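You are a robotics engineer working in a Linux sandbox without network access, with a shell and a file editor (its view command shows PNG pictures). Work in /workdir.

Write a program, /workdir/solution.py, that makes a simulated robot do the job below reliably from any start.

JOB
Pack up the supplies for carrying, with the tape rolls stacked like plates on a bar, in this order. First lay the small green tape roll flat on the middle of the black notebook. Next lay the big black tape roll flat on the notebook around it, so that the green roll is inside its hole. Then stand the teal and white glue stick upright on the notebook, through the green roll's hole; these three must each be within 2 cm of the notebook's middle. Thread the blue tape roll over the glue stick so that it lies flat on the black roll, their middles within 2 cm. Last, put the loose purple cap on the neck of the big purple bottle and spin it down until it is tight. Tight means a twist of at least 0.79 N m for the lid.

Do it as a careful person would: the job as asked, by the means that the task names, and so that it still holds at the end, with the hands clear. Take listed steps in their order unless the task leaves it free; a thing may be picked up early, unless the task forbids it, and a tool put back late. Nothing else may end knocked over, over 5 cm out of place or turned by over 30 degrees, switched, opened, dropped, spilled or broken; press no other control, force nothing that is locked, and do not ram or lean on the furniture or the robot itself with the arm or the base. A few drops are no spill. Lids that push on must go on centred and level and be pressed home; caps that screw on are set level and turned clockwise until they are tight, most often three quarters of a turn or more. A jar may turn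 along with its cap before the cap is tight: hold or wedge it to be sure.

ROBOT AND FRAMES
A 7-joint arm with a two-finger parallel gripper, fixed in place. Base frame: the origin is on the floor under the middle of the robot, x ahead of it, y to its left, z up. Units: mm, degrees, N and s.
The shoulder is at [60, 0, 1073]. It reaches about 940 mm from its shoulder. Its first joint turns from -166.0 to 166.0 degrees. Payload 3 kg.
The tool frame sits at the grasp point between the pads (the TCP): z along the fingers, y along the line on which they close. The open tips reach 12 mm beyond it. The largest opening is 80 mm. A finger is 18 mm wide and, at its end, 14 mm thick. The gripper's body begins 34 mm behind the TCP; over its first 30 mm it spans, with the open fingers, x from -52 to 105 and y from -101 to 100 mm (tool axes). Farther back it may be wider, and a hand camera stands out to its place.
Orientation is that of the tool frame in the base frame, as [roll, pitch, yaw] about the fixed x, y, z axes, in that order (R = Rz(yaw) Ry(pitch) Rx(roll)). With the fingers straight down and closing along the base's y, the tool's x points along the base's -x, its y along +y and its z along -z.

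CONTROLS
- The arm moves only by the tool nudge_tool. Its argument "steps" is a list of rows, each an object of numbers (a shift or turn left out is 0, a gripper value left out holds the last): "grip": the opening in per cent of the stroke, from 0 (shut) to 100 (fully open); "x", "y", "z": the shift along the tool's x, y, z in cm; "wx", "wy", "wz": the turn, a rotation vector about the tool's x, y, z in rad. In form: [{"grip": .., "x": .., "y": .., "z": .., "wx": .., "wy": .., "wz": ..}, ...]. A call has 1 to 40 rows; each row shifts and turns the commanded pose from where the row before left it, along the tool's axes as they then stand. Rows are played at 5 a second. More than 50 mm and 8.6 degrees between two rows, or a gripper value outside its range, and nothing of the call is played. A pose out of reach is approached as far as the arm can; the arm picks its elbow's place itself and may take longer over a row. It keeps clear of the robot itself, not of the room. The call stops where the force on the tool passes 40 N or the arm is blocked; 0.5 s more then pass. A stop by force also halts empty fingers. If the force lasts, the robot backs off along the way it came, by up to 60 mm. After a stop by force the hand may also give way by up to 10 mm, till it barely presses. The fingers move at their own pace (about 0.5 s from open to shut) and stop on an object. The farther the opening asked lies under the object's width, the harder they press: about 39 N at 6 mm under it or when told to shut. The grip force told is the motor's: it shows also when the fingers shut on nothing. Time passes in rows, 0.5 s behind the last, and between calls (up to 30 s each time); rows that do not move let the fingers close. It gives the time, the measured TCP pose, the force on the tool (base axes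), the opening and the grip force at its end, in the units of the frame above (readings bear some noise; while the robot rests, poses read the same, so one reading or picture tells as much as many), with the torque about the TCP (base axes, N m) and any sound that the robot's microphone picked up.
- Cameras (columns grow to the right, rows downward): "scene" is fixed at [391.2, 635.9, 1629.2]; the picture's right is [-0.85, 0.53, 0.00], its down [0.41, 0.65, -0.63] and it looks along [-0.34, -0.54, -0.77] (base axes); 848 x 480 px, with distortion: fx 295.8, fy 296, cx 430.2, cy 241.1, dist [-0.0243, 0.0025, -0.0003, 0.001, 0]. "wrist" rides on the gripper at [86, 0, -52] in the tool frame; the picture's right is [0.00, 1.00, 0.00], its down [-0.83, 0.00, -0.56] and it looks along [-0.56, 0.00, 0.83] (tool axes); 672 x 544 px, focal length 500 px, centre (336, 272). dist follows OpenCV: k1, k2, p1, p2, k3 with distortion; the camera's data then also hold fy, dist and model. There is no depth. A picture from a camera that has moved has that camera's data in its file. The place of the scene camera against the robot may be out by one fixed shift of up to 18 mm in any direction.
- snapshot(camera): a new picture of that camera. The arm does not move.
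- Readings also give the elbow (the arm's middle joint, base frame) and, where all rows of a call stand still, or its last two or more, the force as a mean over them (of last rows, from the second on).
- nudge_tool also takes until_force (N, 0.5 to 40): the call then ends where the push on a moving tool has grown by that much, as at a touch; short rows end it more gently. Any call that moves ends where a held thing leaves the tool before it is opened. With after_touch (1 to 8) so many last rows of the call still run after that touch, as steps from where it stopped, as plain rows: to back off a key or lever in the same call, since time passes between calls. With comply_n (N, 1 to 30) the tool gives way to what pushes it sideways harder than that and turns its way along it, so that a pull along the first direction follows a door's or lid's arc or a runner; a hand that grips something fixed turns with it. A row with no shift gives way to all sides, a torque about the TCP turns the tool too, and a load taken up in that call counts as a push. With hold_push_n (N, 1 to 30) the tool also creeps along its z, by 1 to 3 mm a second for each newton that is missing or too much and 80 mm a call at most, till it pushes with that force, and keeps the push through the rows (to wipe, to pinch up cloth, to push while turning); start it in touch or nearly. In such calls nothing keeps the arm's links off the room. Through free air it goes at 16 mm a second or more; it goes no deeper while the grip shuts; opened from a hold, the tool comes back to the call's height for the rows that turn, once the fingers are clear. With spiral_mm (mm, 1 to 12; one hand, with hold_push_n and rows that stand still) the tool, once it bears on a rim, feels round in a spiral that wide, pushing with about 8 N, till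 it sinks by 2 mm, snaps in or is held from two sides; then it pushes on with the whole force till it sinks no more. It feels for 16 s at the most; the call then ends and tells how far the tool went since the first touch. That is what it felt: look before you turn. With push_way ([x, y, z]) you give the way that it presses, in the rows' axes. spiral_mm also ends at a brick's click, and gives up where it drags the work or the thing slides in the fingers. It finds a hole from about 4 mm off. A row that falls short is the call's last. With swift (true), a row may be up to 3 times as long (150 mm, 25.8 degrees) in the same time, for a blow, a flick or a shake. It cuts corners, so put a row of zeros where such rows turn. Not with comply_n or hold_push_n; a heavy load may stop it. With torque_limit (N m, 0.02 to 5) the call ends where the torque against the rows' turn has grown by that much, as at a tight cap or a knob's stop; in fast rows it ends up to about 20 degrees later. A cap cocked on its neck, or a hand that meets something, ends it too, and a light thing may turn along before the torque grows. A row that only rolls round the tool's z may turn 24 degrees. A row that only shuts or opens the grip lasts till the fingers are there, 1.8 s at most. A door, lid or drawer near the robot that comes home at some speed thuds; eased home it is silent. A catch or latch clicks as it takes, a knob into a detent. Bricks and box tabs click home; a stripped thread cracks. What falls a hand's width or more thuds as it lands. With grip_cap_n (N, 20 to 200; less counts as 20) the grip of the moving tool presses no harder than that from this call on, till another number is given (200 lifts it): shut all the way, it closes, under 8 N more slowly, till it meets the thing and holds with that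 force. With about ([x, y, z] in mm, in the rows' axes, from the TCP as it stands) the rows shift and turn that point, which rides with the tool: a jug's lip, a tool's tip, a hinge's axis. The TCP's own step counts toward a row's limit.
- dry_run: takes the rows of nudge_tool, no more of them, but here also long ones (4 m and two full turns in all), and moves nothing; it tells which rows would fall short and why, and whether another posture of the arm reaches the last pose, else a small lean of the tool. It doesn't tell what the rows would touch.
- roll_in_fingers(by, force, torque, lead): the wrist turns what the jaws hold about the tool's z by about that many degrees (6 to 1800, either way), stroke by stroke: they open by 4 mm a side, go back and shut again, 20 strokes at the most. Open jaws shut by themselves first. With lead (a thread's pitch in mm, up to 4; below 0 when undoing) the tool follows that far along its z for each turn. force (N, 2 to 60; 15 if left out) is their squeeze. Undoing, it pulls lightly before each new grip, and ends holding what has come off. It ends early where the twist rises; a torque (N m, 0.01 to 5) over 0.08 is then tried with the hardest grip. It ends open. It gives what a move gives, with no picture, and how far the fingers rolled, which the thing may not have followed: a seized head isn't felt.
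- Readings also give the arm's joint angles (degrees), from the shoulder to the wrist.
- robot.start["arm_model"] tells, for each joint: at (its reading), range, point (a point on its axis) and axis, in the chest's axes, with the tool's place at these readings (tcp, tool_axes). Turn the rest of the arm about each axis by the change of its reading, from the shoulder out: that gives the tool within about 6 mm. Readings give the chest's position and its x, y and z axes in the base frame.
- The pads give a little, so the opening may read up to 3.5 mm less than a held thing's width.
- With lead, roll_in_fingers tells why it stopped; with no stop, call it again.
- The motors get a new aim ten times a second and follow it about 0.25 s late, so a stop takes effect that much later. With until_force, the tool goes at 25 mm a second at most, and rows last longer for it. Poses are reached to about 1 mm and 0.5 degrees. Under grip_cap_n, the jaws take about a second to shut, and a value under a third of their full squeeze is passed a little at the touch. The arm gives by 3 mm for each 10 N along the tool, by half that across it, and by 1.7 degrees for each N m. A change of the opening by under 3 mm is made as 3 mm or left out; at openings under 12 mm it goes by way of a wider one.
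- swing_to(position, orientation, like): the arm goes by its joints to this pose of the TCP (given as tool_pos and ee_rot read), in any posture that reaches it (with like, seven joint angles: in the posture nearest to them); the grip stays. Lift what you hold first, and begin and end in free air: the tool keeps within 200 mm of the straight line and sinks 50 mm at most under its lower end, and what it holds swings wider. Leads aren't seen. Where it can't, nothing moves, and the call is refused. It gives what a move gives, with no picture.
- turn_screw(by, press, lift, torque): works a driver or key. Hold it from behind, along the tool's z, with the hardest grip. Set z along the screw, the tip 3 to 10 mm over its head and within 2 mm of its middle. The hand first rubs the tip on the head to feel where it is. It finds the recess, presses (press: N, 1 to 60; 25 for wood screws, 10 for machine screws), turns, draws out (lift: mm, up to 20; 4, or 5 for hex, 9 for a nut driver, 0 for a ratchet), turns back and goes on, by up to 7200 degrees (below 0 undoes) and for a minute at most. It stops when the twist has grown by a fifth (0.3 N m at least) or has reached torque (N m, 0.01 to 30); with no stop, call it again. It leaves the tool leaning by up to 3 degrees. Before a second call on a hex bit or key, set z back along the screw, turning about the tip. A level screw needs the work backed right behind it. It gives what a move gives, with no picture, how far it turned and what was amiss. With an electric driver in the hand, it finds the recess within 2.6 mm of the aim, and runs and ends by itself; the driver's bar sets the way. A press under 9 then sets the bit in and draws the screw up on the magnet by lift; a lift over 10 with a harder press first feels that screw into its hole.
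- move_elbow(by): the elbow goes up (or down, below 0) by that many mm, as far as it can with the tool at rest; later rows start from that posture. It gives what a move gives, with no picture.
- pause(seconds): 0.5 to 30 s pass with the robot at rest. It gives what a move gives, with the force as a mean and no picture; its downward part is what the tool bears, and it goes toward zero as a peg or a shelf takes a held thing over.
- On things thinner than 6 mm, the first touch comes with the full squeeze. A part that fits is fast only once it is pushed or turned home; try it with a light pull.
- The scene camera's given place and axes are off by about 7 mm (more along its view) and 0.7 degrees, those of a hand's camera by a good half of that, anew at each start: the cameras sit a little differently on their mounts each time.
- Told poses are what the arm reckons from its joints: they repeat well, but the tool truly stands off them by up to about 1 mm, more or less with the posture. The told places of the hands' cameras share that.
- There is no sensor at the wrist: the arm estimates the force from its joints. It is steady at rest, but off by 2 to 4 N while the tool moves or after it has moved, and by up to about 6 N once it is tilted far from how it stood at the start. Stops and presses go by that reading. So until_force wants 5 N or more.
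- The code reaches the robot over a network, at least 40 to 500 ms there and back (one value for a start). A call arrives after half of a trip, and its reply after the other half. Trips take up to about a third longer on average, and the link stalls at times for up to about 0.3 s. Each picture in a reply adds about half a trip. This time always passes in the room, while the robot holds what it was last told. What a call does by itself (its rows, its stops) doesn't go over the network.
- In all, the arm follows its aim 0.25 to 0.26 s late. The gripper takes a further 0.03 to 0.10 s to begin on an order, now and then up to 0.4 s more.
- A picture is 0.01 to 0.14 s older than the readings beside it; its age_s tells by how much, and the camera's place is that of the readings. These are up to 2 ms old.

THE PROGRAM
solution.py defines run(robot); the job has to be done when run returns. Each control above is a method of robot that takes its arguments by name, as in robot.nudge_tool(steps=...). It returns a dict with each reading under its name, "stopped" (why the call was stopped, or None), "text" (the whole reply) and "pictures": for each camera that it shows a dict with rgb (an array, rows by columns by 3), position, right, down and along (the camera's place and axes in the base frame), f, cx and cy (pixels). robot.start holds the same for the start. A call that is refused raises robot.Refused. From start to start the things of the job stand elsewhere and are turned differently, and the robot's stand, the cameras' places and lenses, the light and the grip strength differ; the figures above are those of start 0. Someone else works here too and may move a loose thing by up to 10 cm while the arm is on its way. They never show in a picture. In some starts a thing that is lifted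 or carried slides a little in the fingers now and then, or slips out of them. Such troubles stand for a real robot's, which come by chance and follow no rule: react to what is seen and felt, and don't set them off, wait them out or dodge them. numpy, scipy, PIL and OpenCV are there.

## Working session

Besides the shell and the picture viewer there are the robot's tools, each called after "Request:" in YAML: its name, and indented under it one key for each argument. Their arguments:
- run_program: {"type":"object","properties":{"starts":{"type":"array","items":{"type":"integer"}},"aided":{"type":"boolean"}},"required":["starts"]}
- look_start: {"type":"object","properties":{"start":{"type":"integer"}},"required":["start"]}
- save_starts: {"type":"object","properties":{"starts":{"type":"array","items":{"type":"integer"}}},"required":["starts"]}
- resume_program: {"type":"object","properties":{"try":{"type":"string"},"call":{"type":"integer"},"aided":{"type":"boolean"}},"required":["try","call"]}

Start 0 reads:
time: 0.0
tool_pos: [430.3, -81.6, 1334.7]
ee_rot: [180.0, 0.0, 180.0]
ft_force: [0.0, 0.0, 0.0]
ft_torque: [0.0, 0.0, 0.0]
width: 80.1
gripper_force: 0.0
joint angles: [-3.4, -27.5, -6.1, 107.0, -2.9, 100.5, -9.4]
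elbow: [-14.2, -4.1, 1391.1]
chest position: [-0.0, -0.1, 1073.3]
chest axes: [[1.0, 0.0, 0.0], [0.0, 1.0, 0.0], [0.0, 0.0, 1.0]]
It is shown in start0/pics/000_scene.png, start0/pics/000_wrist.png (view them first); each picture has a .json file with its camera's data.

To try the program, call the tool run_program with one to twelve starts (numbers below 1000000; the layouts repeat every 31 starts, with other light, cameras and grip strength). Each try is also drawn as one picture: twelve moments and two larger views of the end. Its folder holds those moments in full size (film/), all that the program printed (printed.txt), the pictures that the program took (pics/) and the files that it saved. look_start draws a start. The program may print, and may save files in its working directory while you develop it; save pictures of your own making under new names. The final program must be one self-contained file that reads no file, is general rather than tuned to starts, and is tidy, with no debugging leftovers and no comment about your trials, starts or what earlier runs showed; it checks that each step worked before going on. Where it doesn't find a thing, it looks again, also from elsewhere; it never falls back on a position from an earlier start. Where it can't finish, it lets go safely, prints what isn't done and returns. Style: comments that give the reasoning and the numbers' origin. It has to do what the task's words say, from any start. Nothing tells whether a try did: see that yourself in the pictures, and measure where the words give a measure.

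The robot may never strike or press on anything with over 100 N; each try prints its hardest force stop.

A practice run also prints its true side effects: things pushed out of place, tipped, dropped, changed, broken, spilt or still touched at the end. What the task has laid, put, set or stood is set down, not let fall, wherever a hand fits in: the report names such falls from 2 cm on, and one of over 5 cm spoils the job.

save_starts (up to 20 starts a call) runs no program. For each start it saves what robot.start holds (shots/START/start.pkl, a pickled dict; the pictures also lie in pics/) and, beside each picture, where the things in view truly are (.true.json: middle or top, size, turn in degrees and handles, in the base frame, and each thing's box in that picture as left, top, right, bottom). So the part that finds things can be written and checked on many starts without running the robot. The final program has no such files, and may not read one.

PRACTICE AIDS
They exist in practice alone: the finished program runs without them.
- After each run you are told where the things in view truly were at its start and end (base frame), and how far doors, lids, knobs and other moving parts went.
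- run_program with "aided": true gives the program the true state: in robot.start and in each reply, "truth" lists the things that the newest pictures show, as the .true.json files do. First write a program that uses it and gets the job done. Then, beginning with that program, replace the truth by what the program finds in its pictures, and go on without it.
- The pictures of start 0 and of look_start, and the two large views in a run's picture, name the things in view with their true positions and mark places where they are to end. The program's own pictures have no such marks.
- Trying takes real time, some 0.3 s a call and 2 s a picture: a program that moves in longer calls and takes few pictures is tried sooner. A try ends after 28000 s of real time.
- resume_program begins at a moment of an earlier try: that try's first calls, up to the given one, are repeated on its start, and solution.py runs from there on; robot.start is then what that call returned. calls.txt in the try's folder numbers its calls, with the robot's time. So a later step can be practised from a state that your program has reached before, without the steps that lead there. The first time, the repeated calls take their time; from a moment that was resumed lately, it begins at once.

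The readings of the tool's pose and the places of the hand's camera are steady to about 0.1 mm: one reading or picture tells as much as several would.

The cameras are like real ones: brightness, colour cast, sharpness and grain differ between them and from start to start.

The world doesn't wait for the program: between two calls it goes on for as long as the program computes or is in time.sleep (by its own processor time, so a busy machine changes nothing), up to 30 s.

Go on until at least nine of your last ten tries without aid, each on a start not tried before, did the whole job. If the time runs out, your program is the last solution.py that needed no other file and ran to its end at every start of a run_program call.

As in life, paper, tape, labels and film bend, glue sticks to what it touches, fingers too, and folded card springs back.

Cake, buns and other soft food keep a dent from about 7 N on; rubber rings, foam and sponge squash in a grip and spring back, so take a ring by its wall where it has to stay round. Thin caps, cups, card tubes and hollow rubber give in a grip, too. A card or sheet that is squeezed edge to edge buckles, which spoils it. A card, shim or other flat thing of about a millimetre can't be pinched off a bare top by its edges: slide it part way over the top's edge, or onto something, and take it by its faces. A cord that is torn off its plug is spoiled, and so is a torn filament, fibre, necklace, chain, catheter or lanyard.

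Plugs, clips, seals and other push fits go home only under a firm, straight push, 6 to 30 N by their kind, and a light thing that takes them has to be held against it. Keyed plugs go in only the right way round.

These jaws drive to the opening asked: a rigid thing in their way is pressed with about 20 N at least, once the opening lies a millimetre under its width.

```bash
cd /workdir; ls -laR . | head -50; cat start0/pics/*.json; nproc; free -g; python3 -c "import cv2, numpy, scipy; print(cv2.__version__, numpy.__version__, scipy.__version__)"
```

```text
.:
total 16
drwxr-xr-x  4 agent agent 4096 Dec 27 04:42 .
drwxr-xr-x 22 root  root  4096 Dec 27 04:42 ..
drwxr-xr-x  2 agent agent 4096 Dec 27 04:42 pics
drwxr-xr-x  3 agent agent 4096 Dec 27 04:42 start0

./pics:
total 8
drwxr-xr-x 2 agent agent 4096 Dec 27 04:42 .
drwxr-xr-x 4 agent agent 4096 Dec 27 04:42 ..

./start0:
total 12
drwxr-xr-x 3 agent agent 4096 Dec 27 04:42 .
drwxr-xr-x 4 agent agent 4096 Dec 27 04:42 ..
drwxr-xr-x 2 agent agent 4096 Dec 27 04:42 pics

./start0/pics:
total 1012
drwxr-xr-x 2 agent agent   4096 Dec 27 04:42 .
drwxr-xr-x 3 agent agent   4096 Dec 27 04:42 ..
-rw-r--r-- 1 agent agent    272 Jan  1  1970 000_scene.json
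-rw-r--r-- 1 agent agent 572848 Jan  1  1970 000_scene.png
-rw-r--r-- 1 agent agent    190 Jan  1  1970 000_wrist.json
-rw-r--r-- 1 agent agent 442724 Jan  1  1970 000_wrist.png
{"position": [391.2, 635.9, 1629.2], "right": [-0.8455, 0.534, 0.0], "down": [0.4133, 0.6544, -0.6332], "along": [-0.3381, -0.5353, -0.774], "f": 295.8, "cx": 430.2, "cy": 241.1, "fy": 296.0, "dist": [-0.0243, 0.0025, -0.0003, 0.001, 0], "model": "radial", "age_s": 0.032}{"position": [343.7, -82.4, 1387.1], "right": [-0.002, 1.0, 0.0001], "down": [0.8264, 0.0016, 0.563], "along": [0.563, 0.0012, -0.8264], "f": 499.6, "cx": 336.0, "cy": 272.0, "age_s": 0.022}2
               total        used        free      shared  buff/cache   available
Mem:               3           0           3           0           0           3
Swap:              0           0           0
4.12.0 2.3.5 1.16.1
```

View /workdir/start0/pics/000_scene.png

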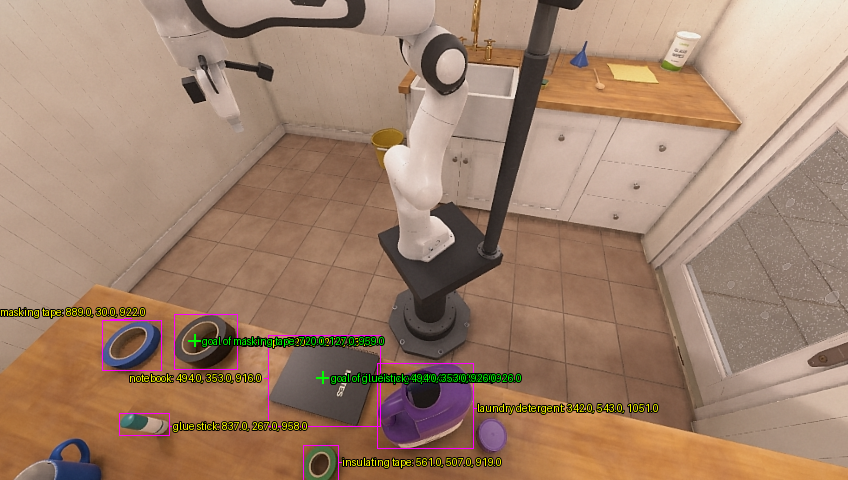

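View /workdir/start0/pics/000_wrist.png

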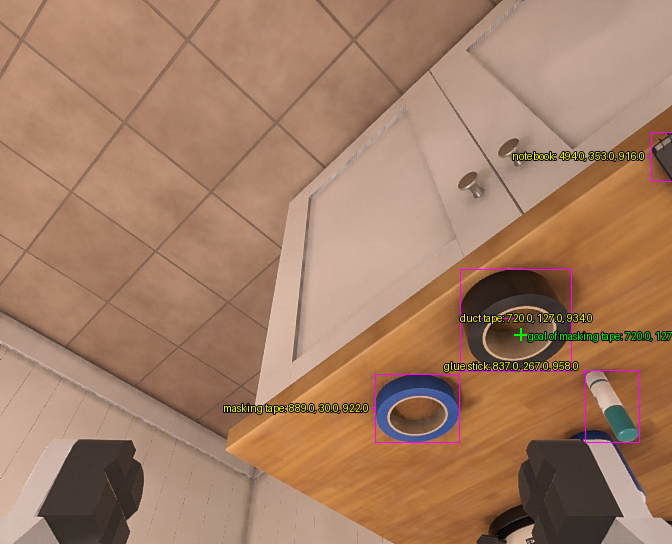

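Request:
save_starts:
  starts: [0,1,2,3,4,5,6,7,8,9,10,11,12,13,14,15,16,17,18,19]

```text
shots/0: start.pkl, pics/000_scene.true.json, pics/000_wrist.true.json
shots/1: start.pkl, pics/000_scene.true.json, pics/000_wrist.true.json
shots/2: start.pkl, pics/000_scene.true.json, pics/000_wrist.true.json
shots/3: start.pkl, pics/000_scene.true.json, pics/000_wrist.true.json
shots/4: start.pkl, pics/000_scene.true.json, pics/000_wrist.true.json
shots/5: start.pkl, pics/000_scene.true.json, pics/000_wrist.true.json
shots/6: start.pkl, pics/000_scene.true.json, pics/000_wrist.true.json
shots/7: start.pkl, pics/000_scene.true.json, pics/000_wrist.true.json
shots/8: start.pkl, pics/000_scene.true.json, pics/000_wrist.true.json
shots/9: start.pkl, pics/000_scene.true.json, pics/000_wrist.true.json
shots/10: start.pkl, pics/000_scene.true.json, pics/000_wrist.true.json
shots/11: start.pkl, pics/000_scene.true.json, pics/000_wrist.true.json
shots/12: start.pkl, pics/000_scene.true.json, pics/000_wrist.true.json
shots/13: start.pkl, pics/000_scene.true.json, pics/000_wrist.true.json
shots/14: start.pkl, pics/000_scene.true.json, pics/000_wrist.true.json
shots/15: start.pkl, pics/000_scene.true.json, pics/000_wrist.true.json
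shots/16: start.pkl, pics/000_scene.true.json, pics/000_wrist.true.json
shots/17: start.pkl, pics/000_scene.true.json, pics/000_wrist.true.json
shots/18: start.pkl, pics/000_scene.true.json, pics/000_wrist.true.json
shots/19: start.pkl, pics/000_scene.true.json, pics/000_wrist.true.json
```

```bash
cd /workdir; ls -R shots/0; cat shots/0/pics/000_scene.true.json; echo; cat shots/0/pics/000_wrist.true.json; python3 -c "
import pickle
d=pickle.load(open('shots/0/start.pkl','rb'))
for k,v in d.items():
    if k=='pictures':
        for c,p in v.items():
            print(c,{a:(b if a!='rgb' else b.shape) for a,b in p.items()})
    else: print(k,':',v)
"
```

```text
shots/0:
pics
start.pkl

shots/0/pics:
000_scene.json
000_scene.png
000_scene.true.json
000_wrist.json
000_wrist.png
000_wrist.true.json
{"time_s": 0.0, "things": [{"name": "insulating tape", "centre": [561.0, 507.0, 919.0], "size": [62.0, 62.0, 19.0], "yaw": 53.0, "tilt": 0, "foot_top_z": [910.0, 929.0], "box": [303, 445, 338, 485]}, {"name": "notebook", "centre": [494.0, 353.0, 916.0], "size": [155.0, 210.0, 13.0], "yaw": 45.0, "tilt": 0, "foot_top_z": [910.0, 923.0], "box": [268, 335, 380, 426]}, {"name": "duct tape", "centre": [720.0, 127.0, 934.0], "size": [115.0, 115.0, 48.0], "yaw": -78.0, "tilt": 0, "foot_top_z": [910.0, 958.0], "box": [174, 314, 237, 369]}, {"name": "glue stick", "centre": [837.0, 267.0, 958.0], "size": [25.0, 24.0, 97.0], "yaw": 46.0, "tilt": 0, "foot_top_z": [910.0, 1007.0], "box": [119, 413, 169, 435]}, {"name": "masking tape", "centre": [889.0, 30.0, 922.0], "size": [112.0, 112.0, 25.0], "yaw": -123.0, "tilt": 0, "foot_top_z": [910.0, 935.0], "box": [102, 320, 161, 370]}, {"name": "laundry detergent", "centre": [342.0, 543.0, 1051.0], "size": [165.0, 92.0, 283.0], "yaw": -14.0, "tilt":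 0, "foot_top_z": [910.0, 1193.0], "handles": [[407.0, 527.0, 1073.0]], "box": [377, 363, 473, 448]}]}
{"time_s": 0.0, "things": [{"name": "insulating tape", "centre": [561.0, 507.0, 919.0], "size": [62.0, 62.0, 19.0], "yaw": 53.0, "tilt": 0, "foot_top_z": [910.0, 929.0]}, {"name": "notebook", "centre": [494.0, 353.0, 916.0], "size": [155.0, 210.0, 13.0], "yaw": 45.0, "tilt": 0, "foot_top_z": [910.0, 923.0], "box": [651, 132, 672, 181]}, {"name": "duct tape", "centre": [720.0, 127.0, 934.0], "size": [115.0, 115.0, 48.0], "yaw": -78.0, "tilt": 0, "foot_top_z": [910.0, 958.0], "box": [460, 269, 571, 371]}, {"name": "glue stick", "centre": [837.0, 267.0, 958.0], "size": [25.0, 24.0, 97.0], "yaw": 46.0, "tilt": 0, "foot_top_z": [910.0, 1007.0], "box": [585, 370, 639, 442]}, {"name": "masking tape", "centre": [889.0, 30.0, 922.0], "size": [112.0, 112.0, 25.0], "yaw": -123.0, "tilt": 0, "foot_top_z": [910.0, 935.0], "box": [375, 374, 459, 442]}, {"name": "laundry detergent", "centre": [342.0, 543.0, 1051.0], "size": [165.0, 92.0, 283.0], "yaw": -14.0, "tilt": 0, "foot_top_z": [910.0, 1193.0], "handles": [[407.0, 527.0, 1073.0]]}]}stopped : None
text : time: 0.0
tool_pos: [430.3, -81.6, 1334.7]
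ee_rot: [180.0, 0.0, 180.0]
ft_force: [0.0, 0.0, 0.0]
ft_torque: [0.0, 0.0, 0.0]
width: 80.1
gripper_force: 0.0
joint angles: [-3.4, -27.5, -6.1, 107.0, -2.9, 100.5, -9.4]
elbow: [-14.2, -4.1, 1391.1]
chest position: [-0.0, -0.1, 1073.3]
chest axes: [[1.0, 0.0, 0.0], [0.0, 1.0, 0.0], [0.0, 0.0, 1.0]]
time : 0.0
tool_pos : [430.3, -81.6, 1334.7]
ee_rot : [180.0, 0.0, 180.0]
ft_force : [0.0, 0.0, 0.0]
ft_torque : [0.0, 0.0, 0.0]
width : 80.1
gripper_force : 0.0
joint angles : [-3.4, -27.5, -6.1, 107.0, -2.9, 100.5, -9.4]
elbow : [-14.2, -4.1, 1391.1]
chest position : [-0.0, -0.1, 1073.3]
chest axes : [[1.0, 0.0, 0.0], [0.0, 1.0, 0.0], [0.0, 0.0, 1.0]]
scene {'position': array([ 391.2,  635.9, 1629.2]), 'right': array([-0.8455,  0.534 ,  0.    ]), 'down': array([ 0.4133,  0.6544, -0.6332]), 'along': array([-0.3381, -0.5353, -0.774 ]), 'f': 295.8, 'cx': 430.2, 'cy': 241.1, 'fy': 296.0, 'dist': array([-0.0243,  0.0025, -0.0003,  0.001 ,  0.    ]), 'model': 'radial', 'age_s': 0.032, 'rgb': (480, 848, 3)}
wrist {'position': array([ 343.7,  -82.4, 1387.1]), 'right': array([-2.e-03,  1.e+00,  1.e-04]), 'down': array([0.8264, 0.0016, 0.563 ]), 'along': array([ 0.563 ,  0.0012, -0.8264]), 'f': 499.6, 'cx': 336.0, 'cy': 272.0, 'age_s': 0.022, 'rgb': (544, 672, 3)}
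arm_model : {'at': [-3.4, -27.55, -6.13, 106.96, -2.86, 100.47, -9.38], 'range': [[-164.0, 164.0], [-99.0, 99.0], [-164.0, 164.0], [6.0, 174.0], [-164.0, 164.0], [-33.0, 179.0], [-209.0, 119.0]], 'point': [[60.0, 0.0, 0.0], [60.0, 0.0, 0.0], [-85.9, 8.7, 280.2], [-13.8, -4.4, 318.1], [343.4, -67.5, 468.7], [343.4, -67.5, 468.7], [430.2, -81.7, 361.7]], 'axis': [[0.0, 0.0, 1.0], [0.0593, 0.9982, 0.0], [-0.4617, 0.0274, 0.8866], [0.1534, 0.9869, 0.0493], [0.9704, -0.1599, 0.1812], [0.1625, 0.9867, 0.0003], [-0.0005, 0.0004, -1.0]], 'slides': [False, False, False, False, False, False, False], 'tcp': [430.1, -81.7, 261.7], 'tool_axes': [[-1.0, -0.0005, 0.0005], [-0.0005, 1.0, 0.0004], [-0.0005, 0.0004, -1.0]]}
```

Request:
save_starts:
  starts: [20,21,22,23,24,25,26,27,28,29,30]

```text
shots/20: start.pkl, pics/000_scene.true.json, pics/000_wrist.true.json
shots/21: start.pkl, pics/000_scene.true.json, pics/000_wrist.true.json
shots/22: start.pkl, pics/000_scene.true.json, pics/000_wrist.true.json
shots/23: start.pkl, pics/000_scene.true.json, pics/000_wrist.true.json
shots/24: start.pkl, pics/000_scene.true.json, pics/000_wrist.true.json
shots/25: start.pkl, pics/000_scene.true.json, pics/000_wrist.true.json
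shots/26: start.pkl, pics/000_scene.true.json, pics/000_wrist.true.json
shots/27: start.pkl, pics/000_scene.true.json, pics/000_wrist.true.json
shots/28: start.pkl, pics/000_scene.true.json, pics/000_wrist.true.json
shots/29: start.pkl, pics/000_scene.true.json, pics/000_wrist.true.json
shots/30: start.pkl, pics/000_scene.true.json, pics/000_wrist.true.json
```

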